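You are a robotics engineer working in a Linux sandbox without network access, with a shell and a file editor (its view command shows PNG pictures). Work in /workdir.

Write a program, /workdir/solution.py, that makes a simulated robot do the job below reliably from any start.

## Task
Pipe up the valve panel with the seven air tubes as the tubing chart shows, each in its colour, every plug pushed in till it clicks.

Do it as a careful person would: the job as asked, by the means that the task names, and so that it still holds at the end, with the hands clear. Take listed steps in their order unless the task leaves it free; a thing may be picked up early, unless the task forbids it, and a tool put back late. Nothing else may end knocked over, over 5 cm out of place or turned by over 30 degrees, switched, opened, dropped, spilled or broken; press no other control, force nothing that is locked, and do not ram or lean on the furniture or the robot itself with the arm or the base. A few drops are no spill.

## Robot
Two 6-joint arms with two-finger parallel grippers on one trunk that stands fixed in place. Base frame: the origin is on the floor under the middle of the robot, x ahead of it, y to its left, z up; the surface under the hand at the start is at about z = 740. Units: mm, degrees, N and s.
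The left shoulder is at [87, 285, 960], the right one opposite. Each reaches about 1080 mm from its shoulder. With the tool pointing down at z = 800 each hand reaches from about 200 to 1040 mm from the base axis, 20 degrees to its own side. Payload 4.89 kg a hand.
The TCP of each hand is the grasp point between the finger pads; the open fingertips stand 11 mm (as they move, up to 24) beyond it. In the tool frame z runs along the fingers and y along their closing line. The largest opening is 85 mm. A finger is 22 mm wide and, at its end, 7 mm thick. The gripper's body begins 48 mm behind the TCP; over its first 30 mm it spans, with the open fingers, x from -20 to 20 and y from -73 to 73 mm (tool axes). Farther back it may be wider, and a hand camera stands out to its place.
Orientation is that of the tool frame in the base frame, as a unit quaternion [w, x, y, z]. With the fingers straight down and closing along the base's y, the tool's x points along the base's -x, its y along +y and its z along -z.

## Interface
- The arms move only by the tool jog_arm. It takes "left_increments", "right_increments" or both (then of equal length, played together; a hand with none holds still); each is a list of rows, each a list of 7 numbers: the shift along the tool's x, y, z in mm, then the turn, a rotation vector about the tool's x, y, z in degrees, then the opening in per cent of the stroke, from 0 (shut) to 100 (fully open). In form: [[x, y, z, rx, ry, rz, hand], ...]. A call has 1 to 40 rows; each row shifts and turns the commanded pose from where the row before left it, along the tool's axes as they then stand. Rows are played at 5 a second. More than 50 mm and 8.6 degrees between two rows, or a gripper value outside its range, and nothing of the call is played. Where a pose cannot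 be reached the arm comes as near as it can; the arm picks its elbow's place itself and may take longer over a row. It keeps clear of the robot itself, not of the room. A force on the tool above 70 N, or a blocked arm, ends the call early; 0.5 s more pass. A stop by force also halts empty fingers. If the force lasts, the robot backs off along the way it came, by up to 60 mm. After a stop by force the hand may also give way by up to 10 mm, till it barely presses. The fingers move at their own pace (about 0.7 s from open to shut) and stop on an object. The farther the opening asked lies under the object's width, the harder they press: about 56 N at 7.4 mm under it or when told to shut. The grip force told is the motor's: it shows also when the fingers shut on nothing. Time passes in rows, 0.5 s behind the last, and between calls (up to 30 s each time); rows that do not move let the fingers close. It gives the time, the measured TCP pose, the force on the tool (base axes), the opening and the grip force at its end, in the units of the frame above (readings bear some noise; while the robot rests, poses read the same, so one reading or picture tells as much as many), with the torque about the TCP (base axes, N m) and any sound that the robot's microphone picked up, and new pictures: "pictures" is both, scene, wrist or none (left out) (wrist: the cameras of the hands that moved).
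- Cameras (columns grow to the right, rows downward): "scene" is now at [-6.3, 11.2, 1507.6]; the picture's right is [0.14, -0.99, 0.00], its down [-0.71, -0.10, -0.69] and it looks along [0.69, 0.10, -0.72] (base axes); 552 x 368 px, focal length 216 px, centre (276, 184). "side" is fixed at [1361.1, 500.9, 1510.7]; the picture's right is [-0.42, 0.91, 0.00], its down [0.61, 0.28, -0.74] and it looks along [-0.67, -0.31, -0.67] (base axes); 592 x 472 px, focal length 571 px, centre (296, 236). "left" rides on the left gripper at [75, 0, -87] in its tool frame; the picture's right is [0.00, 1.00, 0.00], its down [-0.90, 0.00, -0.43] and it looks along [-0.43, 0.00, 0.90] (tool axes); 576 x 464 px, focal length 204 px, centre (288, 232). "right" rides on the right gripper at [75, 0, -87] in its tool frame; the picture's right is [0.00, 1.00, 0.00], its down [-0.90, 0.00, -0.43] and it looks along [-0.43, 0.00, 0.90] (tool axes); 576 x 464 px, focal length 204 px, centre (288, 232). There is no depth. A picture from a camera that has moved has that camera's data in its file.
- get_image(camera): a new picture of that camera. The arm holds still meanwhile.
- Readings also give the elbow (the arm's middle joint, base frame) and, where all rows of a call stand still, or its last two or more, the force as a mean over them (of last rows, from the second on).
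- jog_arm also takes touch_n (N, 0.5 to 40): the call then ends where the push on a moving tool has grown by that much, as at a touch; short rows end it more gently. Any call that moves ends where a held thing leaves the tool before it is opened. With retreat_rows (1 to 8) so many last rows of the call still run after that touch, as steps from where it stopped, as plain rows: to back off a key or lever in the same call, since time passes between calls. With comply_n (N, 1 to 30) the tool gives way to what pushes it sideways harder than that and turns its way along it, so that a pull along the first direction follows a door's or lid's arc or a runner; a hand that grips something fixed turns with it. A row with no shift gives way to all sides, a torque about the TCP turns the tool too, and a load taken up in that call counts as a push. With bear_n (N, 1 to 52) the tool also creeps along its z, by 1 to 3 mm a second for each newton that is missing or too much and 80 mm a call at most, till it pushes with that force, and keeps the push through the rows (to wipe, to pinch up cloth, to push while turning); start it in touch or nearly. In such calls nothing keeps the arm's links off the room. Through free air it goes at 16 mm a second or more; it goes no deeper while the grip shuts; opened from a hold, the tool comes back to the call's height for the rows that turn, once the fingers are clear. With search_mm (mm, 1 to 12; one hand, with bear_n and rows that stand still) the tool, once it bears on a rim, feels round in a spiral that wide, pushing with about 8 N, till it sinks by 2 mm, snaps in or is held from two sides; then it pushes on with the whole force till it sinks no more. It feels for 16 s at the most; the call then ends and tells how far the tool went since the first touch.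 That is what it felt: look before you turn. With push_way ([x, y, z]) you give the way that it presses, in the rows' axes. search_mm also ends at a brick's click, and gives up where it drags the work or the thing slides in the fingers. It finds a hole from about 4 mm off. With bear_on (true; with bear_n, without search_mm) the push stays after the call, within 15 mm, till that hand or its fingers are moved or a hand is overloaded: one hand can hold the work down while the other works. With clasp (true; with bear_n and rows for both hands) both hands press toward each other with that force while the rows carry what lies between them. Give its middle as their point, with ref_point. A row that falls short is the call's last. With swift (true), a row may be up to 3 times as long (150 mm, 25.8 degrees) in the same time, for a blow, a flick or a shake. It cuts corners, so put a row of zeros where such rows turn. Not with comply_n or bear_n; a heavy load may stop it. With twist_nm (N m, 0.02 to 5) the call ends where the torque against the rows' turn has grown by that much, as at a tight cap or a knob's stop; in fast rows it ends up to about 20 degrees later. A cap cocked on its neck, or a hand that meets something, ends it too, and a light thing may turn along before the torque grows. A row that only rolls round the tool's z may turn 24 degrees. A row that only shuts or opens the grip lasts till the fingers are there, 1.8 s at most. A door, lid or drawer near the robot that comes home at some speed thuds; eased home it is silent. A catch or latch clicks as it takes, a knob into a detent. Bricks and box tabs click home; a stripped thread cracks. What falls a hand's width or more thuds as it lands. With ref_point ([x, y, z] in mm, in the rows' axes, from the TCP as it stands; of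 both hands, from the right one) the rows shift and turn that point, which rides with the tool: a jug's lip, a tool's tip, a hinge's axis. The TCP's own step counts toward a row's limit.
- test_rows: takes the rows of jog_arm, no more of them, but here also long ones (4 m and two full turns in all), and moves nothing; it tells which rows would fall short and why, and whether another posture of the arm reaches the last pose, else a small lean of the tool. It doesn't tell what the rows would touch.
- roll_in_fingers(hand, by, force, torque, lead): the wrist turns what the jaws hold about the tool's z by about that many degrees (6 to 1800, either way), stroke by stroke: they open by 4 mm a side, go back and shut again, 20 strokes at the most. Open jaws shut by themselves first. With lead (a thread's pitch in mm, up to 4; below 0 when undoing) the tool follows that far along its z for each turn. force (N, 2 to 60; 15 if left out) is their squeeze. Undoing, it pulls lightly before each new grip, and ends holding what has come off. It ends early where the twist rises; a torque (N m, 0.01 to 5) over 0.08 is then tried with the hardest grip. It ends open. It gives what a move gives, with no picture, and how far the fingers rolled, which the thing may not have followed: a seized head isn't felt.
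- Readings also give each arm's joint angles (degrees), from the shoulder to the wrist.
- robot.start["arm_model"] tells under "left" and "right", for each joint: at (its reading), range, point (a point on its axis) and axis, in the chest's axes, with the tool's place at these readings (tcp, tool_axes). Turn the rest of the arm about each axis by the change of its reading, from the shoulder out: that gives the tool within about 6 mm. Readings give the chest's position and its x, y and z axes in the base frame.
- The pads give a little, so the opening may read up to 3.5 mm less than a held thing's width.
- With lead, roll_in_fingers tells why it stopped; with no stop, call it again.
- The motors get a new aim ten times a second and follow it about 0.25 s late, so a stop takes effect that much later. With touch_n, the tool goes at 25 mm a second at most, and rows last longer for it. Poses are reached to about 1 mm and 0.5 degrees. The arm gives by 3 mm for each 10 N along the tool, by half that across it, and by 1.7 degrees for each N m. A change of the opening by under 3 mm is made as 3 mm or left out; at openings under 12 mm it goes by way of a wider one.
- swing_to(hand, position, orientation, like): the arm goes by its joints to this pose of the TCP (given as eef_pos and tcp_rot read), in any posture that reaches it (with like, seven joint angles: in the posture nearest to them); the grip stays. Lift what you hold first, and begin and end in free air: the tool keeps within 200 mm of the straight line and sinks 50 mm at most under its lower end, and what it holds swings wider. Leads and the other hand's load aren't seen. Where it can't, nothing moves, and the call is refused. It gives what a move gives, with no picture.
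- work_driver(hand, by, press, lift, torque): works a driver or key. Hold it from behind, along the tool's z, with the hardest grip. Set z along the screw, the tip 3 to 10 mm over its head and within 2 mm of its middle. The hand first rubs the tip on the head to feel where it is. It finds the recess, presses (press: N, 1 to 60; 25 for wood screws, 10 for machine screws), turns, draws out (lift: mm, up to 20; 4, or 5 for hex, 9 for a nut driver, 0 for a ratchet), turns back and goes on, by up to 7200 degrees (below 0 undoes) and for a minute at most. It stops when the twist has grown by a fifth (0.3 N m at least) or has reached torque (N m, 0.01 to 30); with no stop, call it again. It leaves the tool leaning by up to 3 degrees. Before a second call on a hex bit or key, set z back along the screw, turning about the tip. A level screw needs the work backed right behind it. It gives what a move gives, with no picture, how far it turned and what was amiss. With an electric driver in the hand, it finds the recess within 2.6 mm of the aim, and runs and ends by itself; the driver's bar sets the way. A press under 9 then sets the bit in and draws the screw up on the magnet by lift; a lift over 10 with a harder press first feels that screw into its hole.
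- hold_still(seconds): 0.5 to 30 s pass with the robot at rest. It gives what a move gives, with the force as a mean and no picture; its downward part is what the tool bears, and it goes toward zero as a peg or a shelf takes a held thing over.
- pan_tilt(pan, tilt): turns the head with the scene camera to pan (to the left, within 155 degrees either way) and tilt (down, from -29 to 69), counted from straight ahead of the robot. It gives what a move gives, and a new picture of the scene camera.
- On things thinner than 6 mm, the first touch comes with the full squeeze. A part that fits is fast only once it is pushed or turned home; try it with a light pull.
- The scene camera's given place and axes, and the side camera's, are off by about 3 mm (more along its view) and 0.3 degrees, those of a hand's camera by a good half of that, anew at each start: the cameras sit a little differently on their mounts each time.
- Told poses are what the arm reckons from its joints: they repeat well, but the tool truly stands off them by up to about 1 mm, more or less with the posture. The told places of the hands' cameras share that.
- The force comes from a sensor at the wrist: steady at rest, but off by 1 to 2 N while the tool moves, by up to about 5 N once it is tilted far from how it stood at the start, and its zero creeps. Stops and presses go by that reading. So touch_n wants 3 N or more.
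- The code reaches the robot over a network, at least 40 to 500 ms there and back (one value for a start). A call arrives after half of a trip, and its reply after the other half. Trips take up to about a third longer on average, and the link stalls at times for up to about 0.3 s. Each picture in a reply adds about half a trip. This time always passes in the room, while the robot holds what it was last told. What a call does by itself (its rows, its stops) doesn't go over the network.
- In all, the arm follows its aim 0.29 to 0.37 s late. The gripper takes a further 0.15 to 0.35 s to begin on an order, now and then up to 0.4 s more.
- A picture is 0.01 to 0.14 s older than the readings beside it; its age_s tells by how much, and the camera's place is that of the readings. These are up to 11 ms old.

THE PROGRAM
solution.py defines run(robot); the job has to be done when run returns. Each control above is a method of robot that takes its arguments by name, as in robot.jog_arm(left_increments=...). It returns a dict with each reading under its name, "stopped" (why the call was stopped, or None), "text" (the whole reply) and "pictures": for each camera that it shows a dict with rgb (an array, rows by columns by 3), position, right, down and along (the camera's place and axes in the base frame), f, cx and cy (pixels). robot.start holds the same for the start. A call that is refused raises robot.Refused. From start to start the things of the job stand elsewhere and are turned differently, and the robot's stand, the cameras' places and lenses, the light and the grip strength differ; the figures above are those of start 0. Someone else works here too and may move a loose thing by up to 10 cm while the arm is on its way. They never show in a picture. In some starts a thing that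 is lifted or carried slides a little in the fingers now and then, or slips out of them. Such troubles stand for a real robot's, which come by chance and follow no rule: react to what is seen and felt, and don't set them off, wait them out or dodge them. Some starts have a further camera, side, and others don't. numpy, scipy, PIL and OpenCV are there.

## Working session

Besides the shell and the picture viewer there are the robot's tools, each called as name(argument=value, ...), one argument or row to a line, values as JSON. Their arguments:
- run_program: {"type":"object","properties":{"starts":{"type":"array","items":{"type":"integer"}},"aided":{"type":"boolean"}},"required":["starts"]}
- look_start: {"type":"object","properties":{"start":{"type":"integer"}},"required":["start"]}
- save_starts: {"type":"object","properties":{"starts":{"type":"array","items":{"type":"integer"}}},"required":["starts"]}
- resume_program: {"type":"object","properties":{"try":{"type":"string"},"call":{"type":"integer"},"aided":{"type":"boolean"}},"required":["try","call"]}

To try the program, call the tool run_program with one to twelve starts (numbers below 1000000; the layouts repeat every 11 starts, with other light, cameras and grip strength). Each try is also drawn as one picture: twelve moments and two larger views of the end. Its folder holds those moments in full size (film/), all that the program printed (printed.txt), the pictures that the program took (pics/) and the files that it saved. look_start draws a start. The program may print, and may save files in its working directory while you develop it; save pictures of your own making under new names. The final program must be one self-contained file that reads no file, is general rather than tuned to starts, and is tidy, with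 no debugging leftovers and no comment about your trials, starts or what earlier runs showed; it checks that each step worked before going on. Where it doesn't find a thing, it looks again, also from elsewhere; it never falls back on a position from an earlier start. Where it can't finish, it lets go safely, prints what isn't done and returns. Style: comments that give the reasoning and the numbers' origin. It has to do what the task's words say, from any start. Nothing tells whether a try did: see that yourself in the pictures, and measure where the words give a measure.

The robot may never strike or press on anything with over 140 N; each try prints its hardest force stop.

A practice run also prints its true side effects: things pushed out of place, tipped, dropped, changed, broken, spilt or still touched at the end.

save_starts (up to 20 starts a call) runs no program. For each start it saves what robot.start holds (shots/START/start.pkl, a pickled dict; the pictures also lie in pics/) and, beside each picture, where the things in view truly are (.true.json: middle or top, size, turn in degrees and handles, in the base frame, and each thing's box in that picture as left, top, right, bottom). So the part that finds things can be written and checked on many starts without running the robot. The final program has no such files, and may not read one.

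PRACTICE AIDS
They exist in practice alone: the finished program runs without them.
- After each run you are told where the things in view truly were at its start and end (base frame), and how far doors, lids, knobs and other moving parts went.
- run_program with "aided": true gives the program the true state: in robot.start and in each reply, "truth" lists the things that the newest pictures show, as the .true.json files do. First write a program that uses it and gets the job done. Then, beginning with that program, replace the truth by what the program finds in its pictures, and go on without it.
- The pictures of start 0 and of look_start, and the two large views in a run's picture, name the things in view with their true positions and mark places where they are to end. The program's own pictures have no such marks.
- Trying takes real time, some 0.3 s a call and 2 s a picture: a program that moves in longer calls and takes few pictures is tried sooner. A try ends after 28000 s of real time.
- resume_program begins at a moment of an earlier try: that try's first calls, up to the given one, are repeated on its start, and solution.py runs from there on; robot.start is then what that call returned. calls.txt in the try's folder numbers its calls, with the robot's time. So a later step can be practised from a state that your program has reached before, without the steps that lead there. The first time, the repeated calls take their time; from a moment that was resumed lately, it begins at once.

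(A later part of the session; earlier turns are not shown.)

View /workdir/v/a.png

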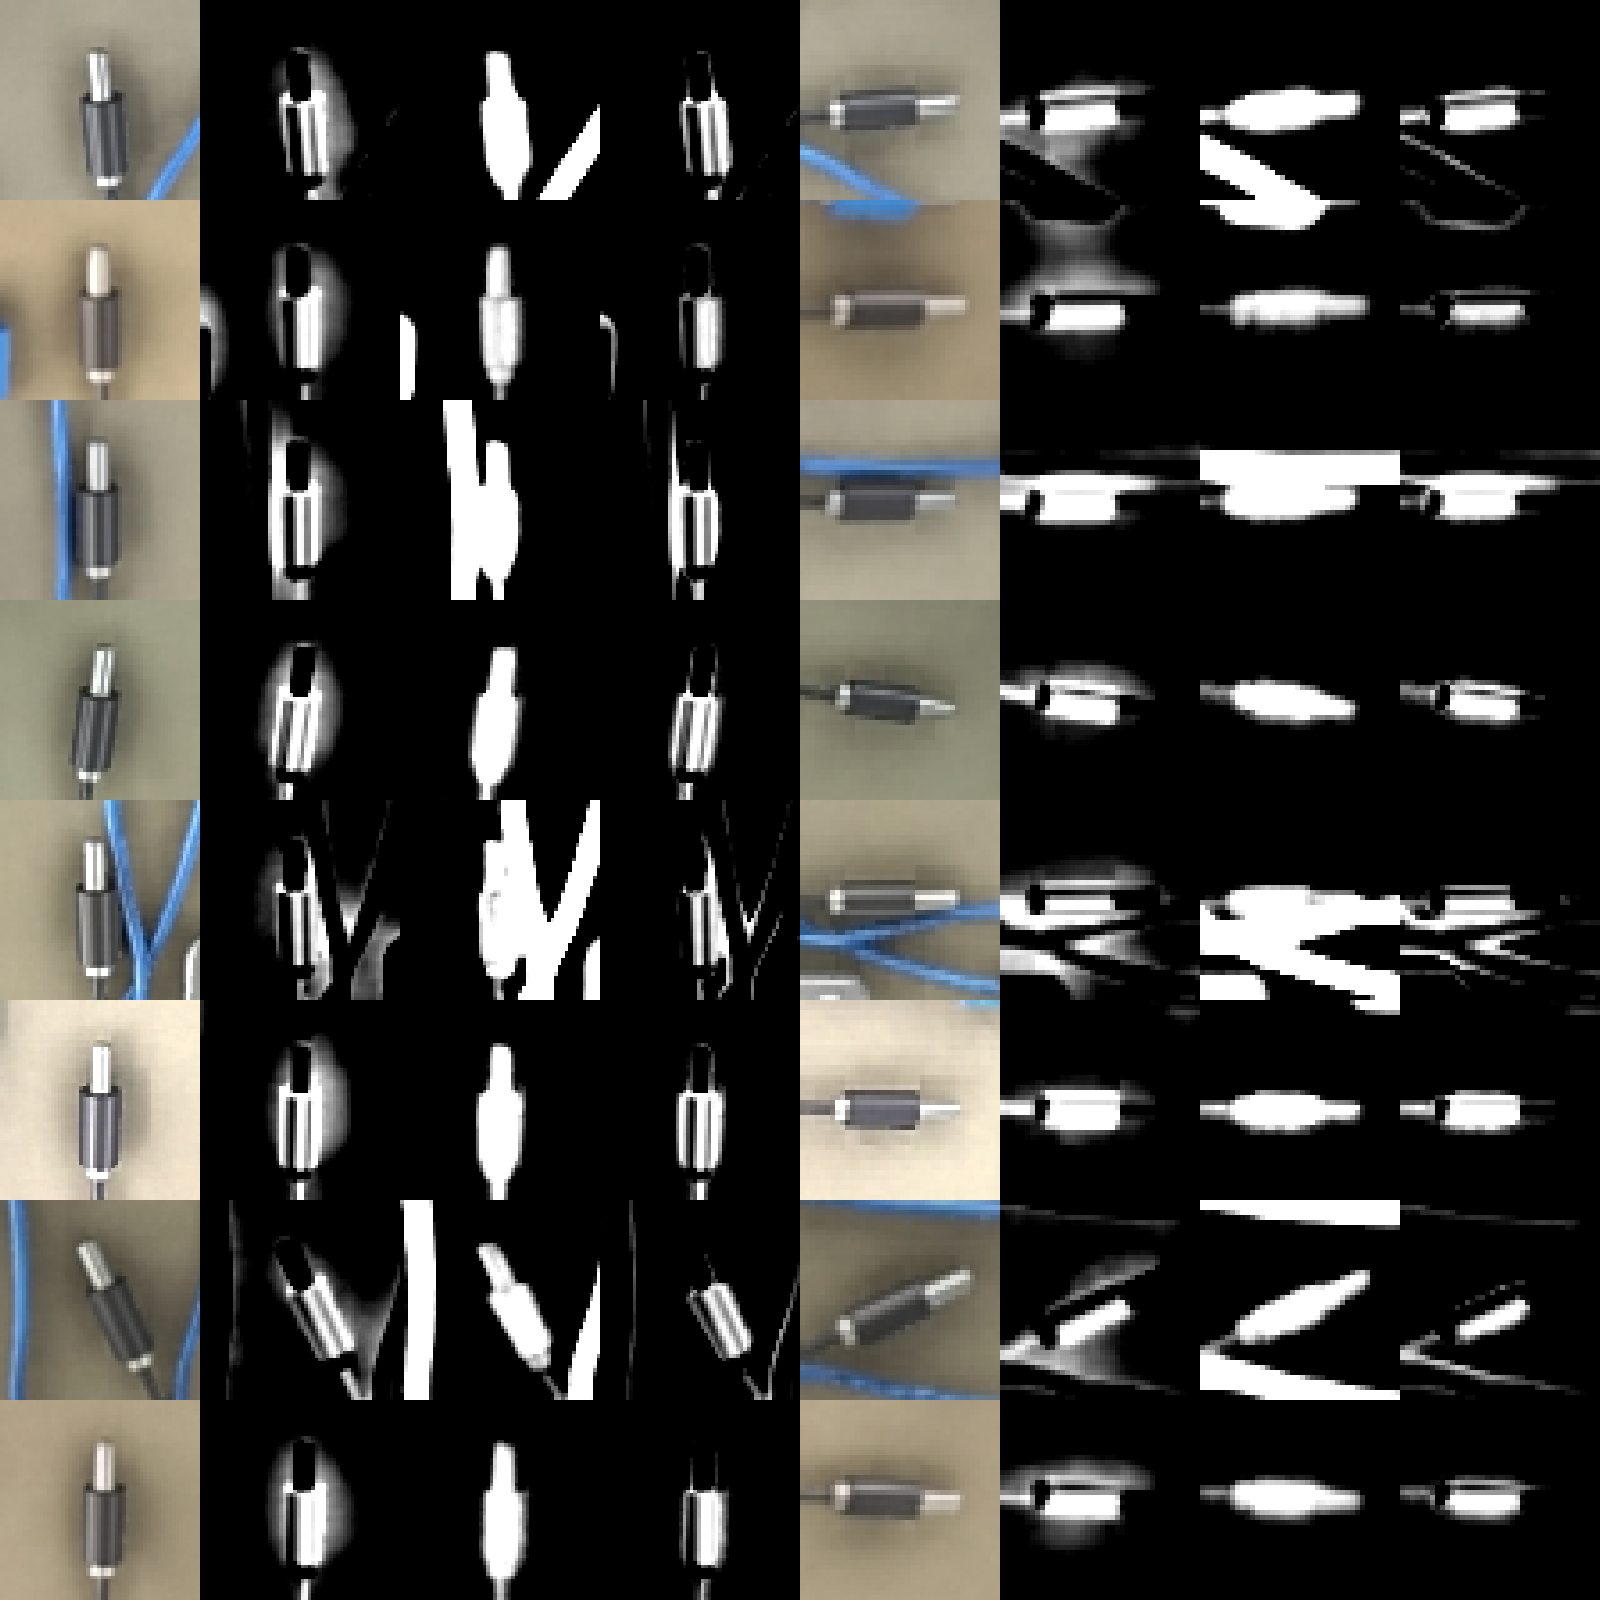

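```bash
cd /workdir && ls && cat build.sh && cat src/a_head.py src/b_geom.py
```

```text
__pycache__
build.sh
dev.py
exp
mont.py
pics
runs
shots
solution.py
src
start0
t1.py
t10.py
t11.py
t2.py
t3.py
t4.py
t5.py
t6.py
t7.py
t8.py
t9.py
tp.py
v
#!/bin/bash
# usage: build.sh job-file [final]
cd /workdir
cat src/a_head.py src/b_geom.py src/c_vision.py src/d_arms.py src/$1 > /tmp/all.py
if [ "$2" = final ]; then grep -v '^ *\(DEBUG\|TRUTH\)' /tmp/all.py > solution.py; else cat /tmp/all.py src/dbg.py $2 > solution.py; fi
python -m py_compile solution.py && wc -l solution.py
"""Pipe up the valve panel with its seven air tubes.

Plan. The plugs lie flat but go in from above, and a tube that hangs from one
end presents its other plug upright, ready to be taken. So for each tube one
hand lifts a plug off the table, the other takes the plug that hangs below, the
two trade heights, and the first hand takes its own plug anew, now upright too.
Both hands then carry the tube to its two ports, find both holes, and only then
push the plugs home. Whatever slips on the way is taken again by the same steps.

Units are mm, degrees and N. All finding is done with the two hand cameras.
"""
import cv2
import numpy as np
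from scipy.optimize import least_squares
from scipy.spatial.transform import Rotation

X, Y, Z = np.eye(3)
HANDS = ("left", "right")
SIDE = {"left": 1, "right": -1}
OTHER = {"left": "right", "right": "left"}

# The panel's build, measured from pictures: the top of each port's blue collar
# from that of port 1A (x to the back, y to the left, z up). Where the panel
# stands is found anew every time.
PORTS = {
    "AIR OUT": (24, 112, -3.5), "AIR IN": (0, 35, -8),
    "1A": (0, 0, 0), "1B": (0, -34, 0), "2A": (0, -68, 0),
    "2B": (0, -102, 0), "3A": (0, -136, 0), "3B": (0, -170, 0),
    "RED OPEN": (70, 95, -2), "RED SHUT": (70, 61, -2),
    "TEAL OPEN": (70, -50, -2), "TEAL SHUT": (70, -84, -2),
    "BLACK OPEN": (70, -195, -2), "BLACK SHUT": (70, -229, -2),
}
MODEL = np.array(list(PORTS.values()), float)
TABLE = -57                      # the table top, in the panel's frame
TABLE_ABOUT = 740                # its height in the base frame, as told
PLATE = (-51, 159, -326, 228)    # x and y span of the base plate, 8 mm thick
FITTINGS = (-48, 159, -250, 185)  # the part of it that the fittings stand on
TABLE_EDGE = -290                # the table's front edge

# A plug: a steel stem, then the coloured sleeve that the fingers hold.
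STEM, HALF_SLEEVE, SLEEVE_RADIUS = 14, 12, 6.5


# ---------------------------------------------------------------- geometry

def unit(v):
    return v / np.linalg.norm(v, axis=-1, keepdims=True)


def heading(azimuth):
    """Level unit vector(s) that many degrees to the left of straight ahead."""
    a = np.radians(azimuth)
    return np.stack([np.cos(a), np.sin(a), np.zeros_like(a)], -1)


def azimuth_of(v):
    return float(np.degrees(np.arctan2(v[1], v[0])))


def wrap(angle):
    return (angle + 180) % 360 - 180


def attitude(azimuth, lean):
    """Tool axes with the fingers leaning from straight down toward the azimuth.

    The jaws close on a level line, and the camera trails below the hand, from
    where it sees a held plug's stem and the port under it.
    """
    turn = Rotation.from_euler("yz", [-lean, azimuth], degrees=True).as_matrix()
    return turn @ np.diag([-1.0, 1.0, -1.0])


def grid(*axes):
    return np.stack(np.meshgrid(*axes, indexing="ij"), -1).reshape(-1, len(axes))


class Panel:
    """The panel's frame: origin on port 1A, turned by yaw about the vertical."""

    def __init__(self, origin, yaw):
        self.origin, self.yaw = np.array(origin, float), float(yaw)
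        self.axes = np.stack([heading(self.yaw), heading(self.yaw + 90), Z], 1)

    def to_base(self, local):
        return np.asarray(local, float) @ self.axes.T + self.origin

    def to_local(self, points):
        return (points - self.origin) @ self.axes

    def port(self, name):
        return self.to_base(PORTS[name])

    def outside(self, points, span):
        """Level distance of points from a rectangle of the panel; below 0 inside."""
        p = self.to_local(points)
        return np.max([span[0] - p[..., 0], p[..., 0] - span[1],
                       span[2] - p[..., 1], p[..., 1] - span[3]], axis=0)
```

```bash
cd /workdir && cat src/c_vision.py
```

```text
# ------------------------------------------------------------------ vision

class View:
    """One picture of a hand camera, with the camera's place."""

    def __init__(self, picture, mount=np.zeros(6)):
        self.picture = picture
        self.rgb = np.asarray(picture["rgb"], np.float32)
        self.maps = {}
        self.remount(mount)

    def remount(self, mount):
        """Correct the told place by a shift and a turn in the camera's own axes."""
        told = np.array([self.picture[k] for k in ("right", "down", "along")], float).T
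        self.position = np.array(self.picture["position"], float) + told @ mount[:3]
        self.axes = told @ Rotation.from_rotvec(np.radians(mount[3:])).as_matrix()

    def project(self, points):
        q = (points - self.position) @ self.axes
        centre = np.array([self.picture["cx"], self.picture["cy"]])
        return centre + self.picture["f"] * q[..., :2] / np.maximum(q[..., 2:], 1)

    def likeness(self, kind):
        """Per pixel, from 0 to 1, how much it looks like a tube of that colour.

        A colour's excess over the root of its brightness changes least between
        shade and glare: blue and yellow plastic give 4.5 to 8.5, the beige table
        and the grey metal under 2.3. Black plastic is at most 0.6 times as bright
        as the table around it. For collars it is the plain excess of blue, which
        a dark bore lacks however blurred it is.
        """
        if kind not in self.maps:
            r, g, b = cv2.split(cv2.GaussianBlur(self.rgb, (0, 0), 0.6))
            if kind == "collar":
                value = (b - r) / 130
            elif kind == "blue":
                value = ((b - r) / np.sqrt(b + r + 10) - 1.3) / 4
            elif kind == "yellow":
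                value = ((np.minimum(r, g) - b) / np.sqrt(np.minimum(r, g) + b + 10) - 2.2) / 3
            else:
                bright = np.maximum(np.maximum(r, g), b)
                around = np.maximum(cv2.medianBlur(bright.astype(np.uint8), 51), 0.7 * np.percentile(bright, 75))
                value = (0.88 - bright / around) / 0.33
            self.maps[kind] = np.clip(value, 0, 1.5 if kind == "collar" else 1).astype(np.float32)
        return self.maps[kind]

    def sample(self, kind, points):
        """Likeness at the places where these points show; 0 outside the picture."""
        image = self.likeness(kind)
        u, v = np.moveaxis(self.project(points) - 0.5, -1, 0)
        inside = (u >= 0) & (v >= 0) & (u < image.shape[1] - 1) & (v < image.shape[0] - 1)
        u, v = u * inside, v * inside
        i, j = v.astype(int), u.astype(int)
        s, t = u - j, v - i
        return inside * ((image[i, j] * (1 - s) + image[i, j + 1] * s) * (1 - t)
                         + (image[i + 1, j] * (1 - s) + image[i + 1, j + 1] * s) * t)

    def on_circle(self, kind, centres, radius):
        """Likeness round level circles, twelve values for each centre."""
        return self.sample(kind, centres[..., None, :] + radius * heading(np.arange(0, 360, 30)))


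def find_panel(views):
    """Rough place of the panel from its pattern of 14 blue dots, or None."""
    step = 3
    xs, ys = np.arange(400, 1200, step), np.arange(-700, 700, step)
    points = grid(xs, ys, [TABLE_ABOUT - TABLE - 3]).astype(float)
    dots = np.zeros((len(xs), len(ys)), np.float32)
    for view in views:
        top = view.sample("collar", points).reshape(dots.shape).astype(np.float32)
        spot = cv2.GaussianBlur(top, (0, 0), 4 / step) - cv2.GaussianBlur(top, (0, 0), 12 / step)
        # The cap keeps a few strong blots (plugs, the chart) from outweighing the pattern.
        dots = np.maximum(dots, np.clip(spot / 0.15, 0, 1))
    dots = cv2.GaussianBlur(dots, (0, 0), 1)
    best_score, best = 0, None
    for yaw in np.arange(-30, 31, 1.0):
        shifts = np.round(Panel((0, 0, 0), yaw).to_base(MODEL)[:, :2] / step).astype(int)
        score = np.mean([np.roll(dots, -shift, (0, 1)) for shift in shifts], axis=0)
        i, j = np.unravel_index(score.argmax(), score.shape)
        if score[i, j] > best_score:
            best_score, best = score[i, j], Panel((xs[i], ys[j], TABLE_ABOUT - TABLE), yaw)
    DEBUG("coarse", best_score, best.origin, best.yaw)
    return best if best_score > 0.5 else None


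def find_collar(view, near, reach):
    """The middle of the free collar within reach of a point, at its height, or None.

    A collar is a blue ring from 4 to 8 mm round a grey bore. The bore is the mark
    to go by, as the ring's outside is drawn out by its wall in a slanting view.
    """
    centre = near
    for span, step in ((reach, 0.75), (0.8, 0.1)):
        offsets = np.arange(-span, span + 0.01, step)
        centres = centre + grid(offsets, offsets, [0])
        ring = view.on_circle("collar", centres, 5.6)
        bore = view.on_circle("collar", centres, 2.6).mean(-1)
        best = np.argmax(ring.mean(-1) - bore)
        centre = centres[best]
    middle = view.sample("collar", centre)
    # A ring that is blue all round is neither partly hidden nor a piece of tube.
    whole = ring[best].min() > max(0.25, 0.45 * ring[best].max())
    return centre if whole and middle < 0.7 * ring[best].mean() else None


def calibrate(views, panel):
    """Fit the panel's place and the camera's mount to the collars that views show.

    Returns (panel, mount), or None if too few collars agree. The mount is held
    near its told place by the stated scatter of about 2 mm and 0.2 degrees.
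    """
    x = np.r_[panel.origin, panel.yaw, np.zeros(6)]

    def misses(x):
        ports = Panel(x[:3], x[3]).to_base(MODEL)
        out = []
        for view, (indices, pixels) in zip(views, seen):
            view.remount(x[4:])
            out.append((view.project(ports[indices]) - pixels).ravel())
        return np.concatenate(out + [x[4:7] * 0.3 / 2, x[7:] * 0.3 / 0.2])

    for reach in (9, 3):
        seen = []
        for view in views:
            view.remount(x[4:])
            found = [find_collar(view, p, reach) for p in Panel(x[:3], x[3]).to_base(MODEL)]
            indices = [i for i, p in enumerate(found) if p is not None]
            seen.append((indices, view.project(np.reshape([found[i] for i in indices], (-1, 3)))))
        if sum(len(indices) for indices, _ in seen) < 16:
            return None
        x = least_squares(misses, x, loss="soft_l1", f_scale=0.3).x
    DEBUG("calib", [len(i) for i, _ in seen], x, np.median(np.abs(misses(x))))
    return (Panel(x[:3], x[3]), x[4:]) if np.median(np.abs(misses(x))) < 0.7 else None


def outline(view, centres, axes, grow):
    """Points on the outline of sleeves (grown by so many mm) as the view sees them."""
    sight = unit(centres - view.position)
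    across = unit(np.cross(axes, sight))
    # Of each end's rim, the half that shows farthest from the middle is the outline.
    outward = np.cross(axes, across) * np.sign(np.sum(axes * sight, -1, keepdims=True) + 1e-9)
    t, a = np.linspace(-0.85, 0.85, 7), np.radians([35, 60, 90, 120, 145])
    along = np.r_[t, t, np.ones(5), -np.ones(5)] * (HALF_SLEEVE + grow)
    side = np.r_[np.ones(7), -np.ones(7), np.cos(a), np.cos(a)] * (SLEEVE_RADIUS + grow)
    rim = np.r_[np.zeros(14), np.sin(a), -np.sin(a)] * (SLEEVE_RADIUS + grow)
    return (centres[:, None] + along[:, None] * axes[:, None]
            + side[:, None] * across[:, None] + rim[:, None] * outward[:, None])


def sleeve_match(views, colour, centres, axes, band):
    """How well sleeves so placed fit: colour just inside the outline, none just outside."""
    return np.mean([(view.sample(colour, outline(view, centres, axes, -band))
                     - view.sample(colour, outline(view, centres, axes, band))).mean(-1)
                    for view in views], axis=0)


def refine_sleeve(views, colour, centre, axis, shifts, tilts):
    """Climb to the best fit, moving along shifts and tilting the axis toward tilts."""
    shifts, tilts = np.reshape(shifts, (-1, 3)), np.reshape(tilts, (-1, 3))
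    moves = grid(*[(0, -1, 1)] * (len(shifts) + len(tilts)))
    for step, band in ((1.5, 2.5), (0.7, 1.6), (0.3, 1.3), (0.12, 1.3)):
        for _ in range(8):
            centres = centre + step * moves[:, :len(shifts)] @ shifts
            axes = unit(axis + step / HALF_SLEEVE * moves[:, len(shifts):] @ tilts)
            best = sleeve_match(views, colour, centres, axes, band).argmax()
            centre, axis = centres[best], axes[best]
            if best == 0:
                break
    return centre, axis


def find_sleeves(views, colour, points, directions, shifts):
    """Sleeves near any of these points and directions: (match, centre, axis), best first."""
    for view in views:
        # A sleeve is 13 mm thick and a tube 4: only a sleeve covers this cross.
        cross = 3.5 * np.array([view.axes[:, 0], view.axes[:, 1], -view.axes[:, 0], -view.axes[:, 1]])
        points = points[view.sample(colour, points) > 0.45]
        points = points[view.sample(colour, points[:, None] + cross).min(-1) > 0.3]
    if not len(points):
        return []
    scores = np.array([sleeve_match(views, colour, points, np.tile(d, (len(points), 1)), 3)
                       for d in directions])
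    left, found = scores.max(0), []
    while left.max() > 0.3 and len(found) < 20:
        best = left.argmax()
        axis = directions[scores[:, best].argmax()]
        tilts = [X, Y] if len(shifts) == 3 else np.cross(Z, axis)
        centre, axis = refine_sleeve(views, colour, points[best], axis, shifts, tilts)
        left[np.linalg.norm(points - points[best], axis=1) < HALF_SLEEVE] = 0
        if all(np.linalg.norm(centre - c) > 9 for _, c, _ in found):
            found.append((sleeve_match(views, colour, centre[None], axis[None], 2.5)[0], centre, axis))
    return sorted(found, key=lambda sleeve: -sleeve[0])


def tube_beyond(view, colour, centre, way):
    """How clearly a tube runs on from a sleeve's end that way (past its 4 mm steel ring)."""
    across = unit(np.cross(way, centre - view.position))
    places = centre + np.arange(18, 26, 2)[:, None, None] * way + np.arange(-3, 4)[:, None] * across
    return view.sample(colour, places).max(1).mean()


def find_hanging(views, colour, near, reach):
    """The plug that hangs within reach of a point: (centre, axis toward its tip), or None."""
    offsets = np.arange(-reach, reach + 1, 3.0)
    points = near + grid(offsets, offsets, offsets)
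    points = points[points[:, 2] > TABLE_ABOUT + 35]        # not those on the table
    directions = unit(np.r_[[-Z], 0.3 * heading(np.arange(0, 360, 60)) - Z,
                            0.7 * heading(np.arange(0, 360, 30)) - Z])
    for match, centre, axis in find_sleeves(views, colour, points, directions, [X, Y, Z]):
        DEBUG("hanging", round(match, 2), centre, axis * 57.3, [tube_beyond(v, colour, centre, -axis) for v in views])
        if match > 0.6:
            return centre, axis
    return None


def find_lying(view, colour, panel, near=None):
    """Plugs that lie in the open: (drawback, centre, axis toward the tip), best first."""
    if near is None:
        points = panel.to_base(grid(np.arange(TABLE_EDGE, 150, 3), np.arange(-750, 650, 3), [0]))
    else:
        points = near + grid(np.arange(-45, 46, 2), np.arange(-45, 46, 2), [0])
    points[:, 2] = panel.origin[2] + TABLE + SLEEVE_RADIUS + 8 * (panel.outside(points, PLATE) < 0)
    # The fingertips show 20 px below the picture's middle.
    points = points[view.project(points)[:, 1] < view.picture["cy"] + 14]
    # What shows on or behind the fittings (up to 80 mm high) is no lying plug.
    sight = view.position - points
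    for height in (0, 40, 80):
        keep = panel.outside(points + sight * height / sight[:, 2:], FITTINGS) > 0
        points, sight = points[keep], sight[keep]
    plugs = []
    for match, centre, axis in find_sleeves([view], colour, points, heading(np.arange(0, 180, 15)), [X, Y]):
        behind, ahead = (tube_beyond(view, colour, centre, way) for way in (-axis, axis))
        if ahead > behind:
            behind, ahead, axis = ahead, behind, -axis
        # The open fingers come down 13 to 21 mm from the axis and sweep inward.
        beside = grid(np.arange(-12, 13, 3), np.r_[-23:-10:2, 11:24:2]) @ [axis, np.cross(Z, axis)] + centre
        clutter = np.max([view.sample(kind, beside - 3 * Z) for kind in ("blue", "yellow", "black")], 0)
        if match < 0.45 or behind < 0.25 or np.mean(clutter > 0.5) > 0.5:
            continue
        on_plate_edge = np.ptp(np.sign(panel.outside(beside, PLATE))) > 0
        drawback = (4 * np.mean(clutter > 0.5) + 1.5 * on_plate_edge + (1 - match)
                    + 2 * max(0, 0.4 - (behind - ahead)) + (panel.outside(centre, FITTINGS) < 35))
        plugs.append((drawback, centre, axis))
        DEBUG("lying", colour, match, centre, azimuth_of(axis), behind, ahead, np.mean(clutter > 0.5), on_plate_edge, drawback)
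    return sorted(plugs, key=lambda plug: plug[0])
```

```bash
cd /workdir && cat src/d_arms.py src/dbg.py src/x_survey.py; cat tp.py t9.py t11.py mont.py
```

```text
# ------------------------------------------------------------------ motion

class Trouble(Exception):
    """A step did not work out; the caller takes stock and tries again."""


class Pose:
    """Where a tool is to be: TCP position, and azimuth and lean as in attitude()."""

    def __init__(self, position, azimuth, lean):
        self.position, self.azimuth, self.lean = np.array(position, float), azimuth, lean
        self.axes = attitude(azimuth, lean)

    def shifted(self, by):
        return Pose(self.position + by, self.azimuth, self.lean)

    def toward(self, goal, share):
        return Pose(self.position + share * (goal.position - self.position),
                    self.azimuth + share * (goal.azimuth - self.azimuth),
                    self.lean + share * (goal.lean - self.lean))


class Arms:
    """Moves both hands to poses in the base frame, by the robot's relative rows."""

    def __init__(self, robot):
        self.robot, self.reply = robot, robot.start
        self.opening = {h: 85.0 for h in HANDS}
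        self.mount = {h: np.zeros(6) for h in HANDS}
        self.sounds = ""
        self.aim, self.pose = {}, {}       # the commanded (position, axes), and that as a Pose
        for hand in HANDS:
            self.set_aim(hand, *self.measured(hand), 0)

    def measured(self, hand):
        w, x, y, z = self.reply[hand + "_tcp_rot"]
        return np.array(self.reply[hand + "_eef_pos"], float), Rotation.from_quat([x, y, z, w]).as_matrix()

    def gap(self, hand):
        return self.reply[hand + "_finger_gap"]

    def set_aim(self, hand, position, axes, about):
        azimuth = about + wrap(azimuth_of(axes[:, 1]) - 90 - about)
        lean = np.degrees(np.arctan2(axes[:, 2] @ heading(azimuth), -axes[2, 2]))
        self.aim[hand], self.pose[hand] = (position, axes), Pose(position, azimuth, lean)

    def move(self, *legs, opening=None, pace=45, touch=None, pressing=False, look=False):
        """Go through legs, each {hand: Pose}; returns True if a touch ended the move.

        pace is the longest row in mm; touch a force that ends the move; pressing
        says that the tool is meant to fall short, against something firm.
        """
        self.opening.update(opening or {})
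        hands = [h for h in HANDS if h in (opening or {}) or any(h in leg for leg in legs)]
        paths = {h: [self.pose[h]] for h in hands}
        for leg in legs or [{}]:
            ends = {h: (paths[h][-1], leg.get(h, paths[h][-1])) for h in hands}
            # A row may turn by 8.6 degrees at most.
            rows = max(max(np.linalg.norm(b.position - a.position) / pace,
                           np.hypot(b.azimuth - a.azimuth, b.lean - a.lean) / 7.5, 1)
                       for a, b in ends.values())
            # Free moves start and end softly, which makes their middle 1.5 times as fast.
            soft = rows > 1 and not (touch or pressing)
            shares = np.linspace(0, 1, int(np.ceil(rows * (1.5 if soft else 1))) + 1)[1:]
            for h, (a, b) in ends.items():
                paths[h] += [a.toward(b, s * s * (3 - 2 * s) if soft else s) for s in shares]
        self.play(paths, touch, look)
        stopped = self.reply["stopped"]
        short = {h: self.follow(h, paths[h], pressing) for h in hands}
        DEBUG_MOVE(self, hands, paths)
        if stopped and not (touch and "as much as was asked" in stopped):
            raise Trouble(stopped)
        if not stopped and not pressing and max(short.values()) > 6:
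            raise Trouble("a hand fell %.0f mm short of its aim" % max(short.values()))
        return bool(stopped)

    def play(self, paths, touch, look):
        rows = {}
        for hand, path in paths.items():
            poses = [self.aim[hand]] + [(p.position, p.axes) for p in path[1:]]
            rows[hand + "_increments"] = [
                np.r_[a.T @ (q - p), np.degrees(Rotation.from_matrix(a.T @ b).as_rotvec()),
                      self.opening[hand] / 0.85].tolist()
                for (p, a), (q, b) in zip(poses, poses[1:])]
        self.sounds = ""
        for first in range(0, len(path) - 1, 40):       # 40 rows to a call
            options = {"touch_n": touch} if touch else {}
            if look and first + 40 >= len(path) - 1:
                options["pictures"] = "wrist"
            self.reply = self.robot.jog_arm(**{k: v[first:first + 40] for k, v in rows.items()}, **options)
            self.sounds += str(self.reply.get("heard") or "")
            if self.reply["stopped"]:
                break

    def follow(self, hand, path, pressing):
        """Keep track of the robot's commanded pose; returns how far the hand fell short."""
        position, axes = self.measured(hand)
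        goal, stopped = path[-1], self.reply["stopped"]
        short = np.linalg.norm(position - goal.position)
        if stopped or (short > 3 and not pressing):
            # The robot then commands the place where the tool got to.
            goal = min(path, key=lambda p: np.linalg.norm(position - p.position))
            axes = goal.axes if "row's line" in (stopped or "") else axes
        elif pressing:
            position, axes = goal.position, goal.axes
        else:
            # Poses are met with a scatter of 1 mm; going part way to the reading
            # keeps the reckoning from drifting without taking that scatter over.
            position = goal.position + 0.4 * (position - goal.position)
            axes = Rotation.from_rotvec(0.4 * Rotation.from_matrix(axes @ goal.axes.T).as_rotvec()).as_matrix() @ goal.axes
        self.set_aim(hand, position, axes, goal.azimuth)
        return short

    def view(self, hand):
        """The hand camera's picture from where it stands now."""
        picture = self.reply.get("pictures", {}).get(hand)
        if picture is None:
            picture = self.robot.get_image(camera=hand)["pictures"][hand]
        return View(picture, self.mount[hand])


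np.set_printoptions(precision=2, suppress=True, linewidth=190)
import pickle, sys
LOG = []
def DEBUG(*a): print('     ', *[round(x, 2) if isinstance(x, float) else x for x in a])
def DEBUG_MOVE(arms, hands, paths):
    r = arms.reply
    f = sys._getframe(2); tag = f'{f.f_code.co_name}:{f.f_lineno}'
    for h in hands:
        p = np.array(r[h + '_eef_pos'])
        print(f'#{len(LOG)} {r["time"]} {tag} {h[0].upper()}', p, 'err', (p - paths[h][-1].position).round(1), 'az %.0f ln %.1f' % (arms.pose[h].azimuth, arms.pose[h].lean),
              'F', r[h + '_contact_force'], 'gap', r[h + '_finger_gap'], arms.sounds, (r['stopped'] or '')[:110])
def TRUTH(colour, near):
    for o in LOG[::-1][:3]:
        L = [t for t in o.get('truth', []) if t['name'] == colour + ' tube plug']
        if L:
            t = min(L, key=lambda t: np.linalg.norm(t['centre'] - near))
            if np.linalg.norm(t['centre'] - near) < 40: print('        truth', t['centre'], 'tilt', t['tilt'], 'truth-est', (t['centre'] - near).round(1))
            return
class Spy:
    def __init__(s, r): s._r = r; s.start = r.start; s.Refused = r.Refused
    def __getattr__(s, k):
        f = getattr(s._r, k)
        def g(**kw):
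            o = f(**kw); LOG.append(o); return o
        return g
def DEBUG_SIDE(robot):
    if 'side' in robot.start['pictures']: robot.get_image(camera='side')
_run = run
def run(robot):
    try: _run(Spy(robot))
    finally: pickle.dump([robot.start] + LOG, open('log.pkl', 'wb'))

def run(robot):
    arms = Arms(robot)
    panel = find_panel([arms.view(h) for h in HANDS])
    P = lambda x,y,z,az,lean: Pose(panel.to_base((x,y,z)), panel.yaw+az, lean)
    views = {h: [] for h in HANDS}
    for l, r in [((60,90,110,0,10),(60,-190,110,0,10)), ((40,40,80,-55,30),(40,-150,80,55,30)), ((10,30,60,-10,30),(10,-170,60,10,30)), ((60,70,90,-80,15),(60,-190,90,80,15))]:
        arms.move({'left':P(*l),'right':P(*r)}, look=True)
        for h in HANDS: views[h].append(arms.view(h))
    for h in HANDS: calibrate(views[h], panel)
    arms.move({'left':P(-100,240,190,0,5),'right':P(-100,-340,190,0,5)}, look=True)
    legs={}
    for h,col in (('left','black'),('right','yellow')):
        T0=arms.reply['truth']
        c=max([t['centre'] for t in T0 if t['name']==col+' tube plug'],key=lambda c:SIDE[h]*c[1])
        legs[h]=Pose((c[0],c[1],860),-90*SIDE[h],0)
    arms.move(legs, opening={h:27 for h in HANDS}, look=True)
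import sys
exec(''.join(open('src/'+f).read() for f in ('a_head.py','b_geom.py','c_vision.py')))
from dev import loadcam
import pickle, time, json, glob
np.set_printoptions(precision=2,suppress=True,linewidth=170)
def DEBUG(*a): print('   ',*a)
from tp import *
import tp
from mont import mont
tp.DEBUG=lambda *a:None
ims=[]
for d in sorted(glob.glob('runs/010_*')):
    L=pickle.load(open(d+'/log.pkl','rb'))
    p0=find_panel([View(L[0]['pictures'][h]) for h in HANDS])
    T=[t for o in L for t in o.get('truth',[]) if 'plug' in t['name']]
    row=[]
    for h in HANDS:
        panel,mount=calibrate([View(L[i]['pictures'][h]) for i in range(1,5)],p0)
        for k in (5,6):
            v=View(L[k]['pictures'][h],mount); im=v.picture['rgb'].copy(); t0=time.time(); out=[]
            for col in ('blue','yellow','black'):
                for dr,c,a in find_lying(v,col,panel,None if k==5 else np.array(L[k][h+'_eef_pos'])):
                    u,w=v.project(np.array([c,c+30*a])); cv2.line(im,tuple(u.astype(int)),tuple(w.astype(int)),(255,0,0),1); cv2.putText(im,'%.1f'%dr,(int(u[0])-8,int(u[1])-9),0,.4,(255,0,255))
                    e=min([np.array(t['centre'])-c-7*a for t in T if t['name'].startswith(col)],key=np.linalg.norm)
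                    out.append('%s%.0f'%(col[:3],np.linalg.norm(e[:2])))
            print(d,h,k,'%.1fs'%(time.time()-t0),' '.join(out))
            if k==5: row.append(im[:300])
    ims+=row
mont(ims[:8],2,'v/a.png',1.4);mont(ims[8:],2,'v/b.png',1.4)
from tp import *
import tp
from mont import mont
tp.DEBUG=lambda *a:None
ims=[]
def alt(v):
    im=cv2.GaussianBlur(v.rgb,(0,0),.6); r,g,b=cv2.split(im)
    bg=cv2.medianBlur(im.astype(np.uint8),51).astype(np.float32)
    bright=im.max(-1); around=np.maximum(bg.max(-1),.7*np.percentile(bright,75))
    dark=np.clip((.88-bright/around)/.33,0,1)
    t=((r+g)/2-b)/((r+g)/2+b+1); tb=np.maximum(((bg[...,0]+bg[...,1])/2-bg[...,2])/((bg[...,0]+bg[...,1])/2+bg[...,2]+1),.05)
    neu=np.clip((.9-t/tb)/.6,0,1)
    return dark,neu,np.minimum(dark,neu)
for d in sorted(glob.glob('runs/010_*')):
    L=pickle.load(open(d+'/log.pkl','rb'))
    c=max([t['centre'] for t in L[0]['truth'] if t['name']=='black tube plug'],key=lambda c:c[1])
    for k,w in ((6,28),(5,20)):
        v=View(L[k]['pictures']['left']); u=v.project(np.array(c)).astype(int)
        cr=lambda a:cv2.resize(a[u[1]-w:u[1]+w,u[0]-w:u[0]+w],(200,200),interpolation=cv2.INTER_NEAREST)
        ims+=[cr(v.picture['rgb'])]+[cr((m*255).astype(np.uint8)) for m in alt(v)]
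mont(ims,8,'v/a.png')
import sys, numpy as np
from PIL import Image
def mont(files, cols, out, scale=1, crop=None):
    ims=[Image.open(f).convert('RGB') if isinstance(f,str) else Image.fromarray(f) for f in files]
    if crop: ims=[i.crop(crop) for i in ims]
    ims=[i.resize((int(i.width*scale),int(i.height*scale)),Image.BICUBIC) for i in ims]
    w=max(i.width for i in ims);h=max(i.height for i in ims)
    rows=(len(ims)+cols-1)//cols
    M=Image.new('RGB',(w*cols,h*rows))
    for k,i in enumerate(ims): M.paste(i,((k%cols)*w,(k//cols)*h))
    M.save(out)
def L(d,n,flip=True):
    a=np.array(Image.open(d+'/pics/'+n+'.png').convert('RGB'))
    return a[::-1,::-1].copy() if flip and ('left' in n or 'right' in n) else a
import glob,os
def last(d,k,cols=2,scale=1.4,skip=('scene',),out='v/a.png',first=None):
    n=[os.path.basename(f)[:-4] for f in sorted(glob.glob(d+'/pics/*.png'))]
    n=[x for x in n if not any(s in x for s in skip)]
    n=n[-k:] if first is None else [x for x in n if int(x.split('_')[0])>=first][:k]
    print(n); mont([L(d,x) for x in n],cols,out,scale)
```

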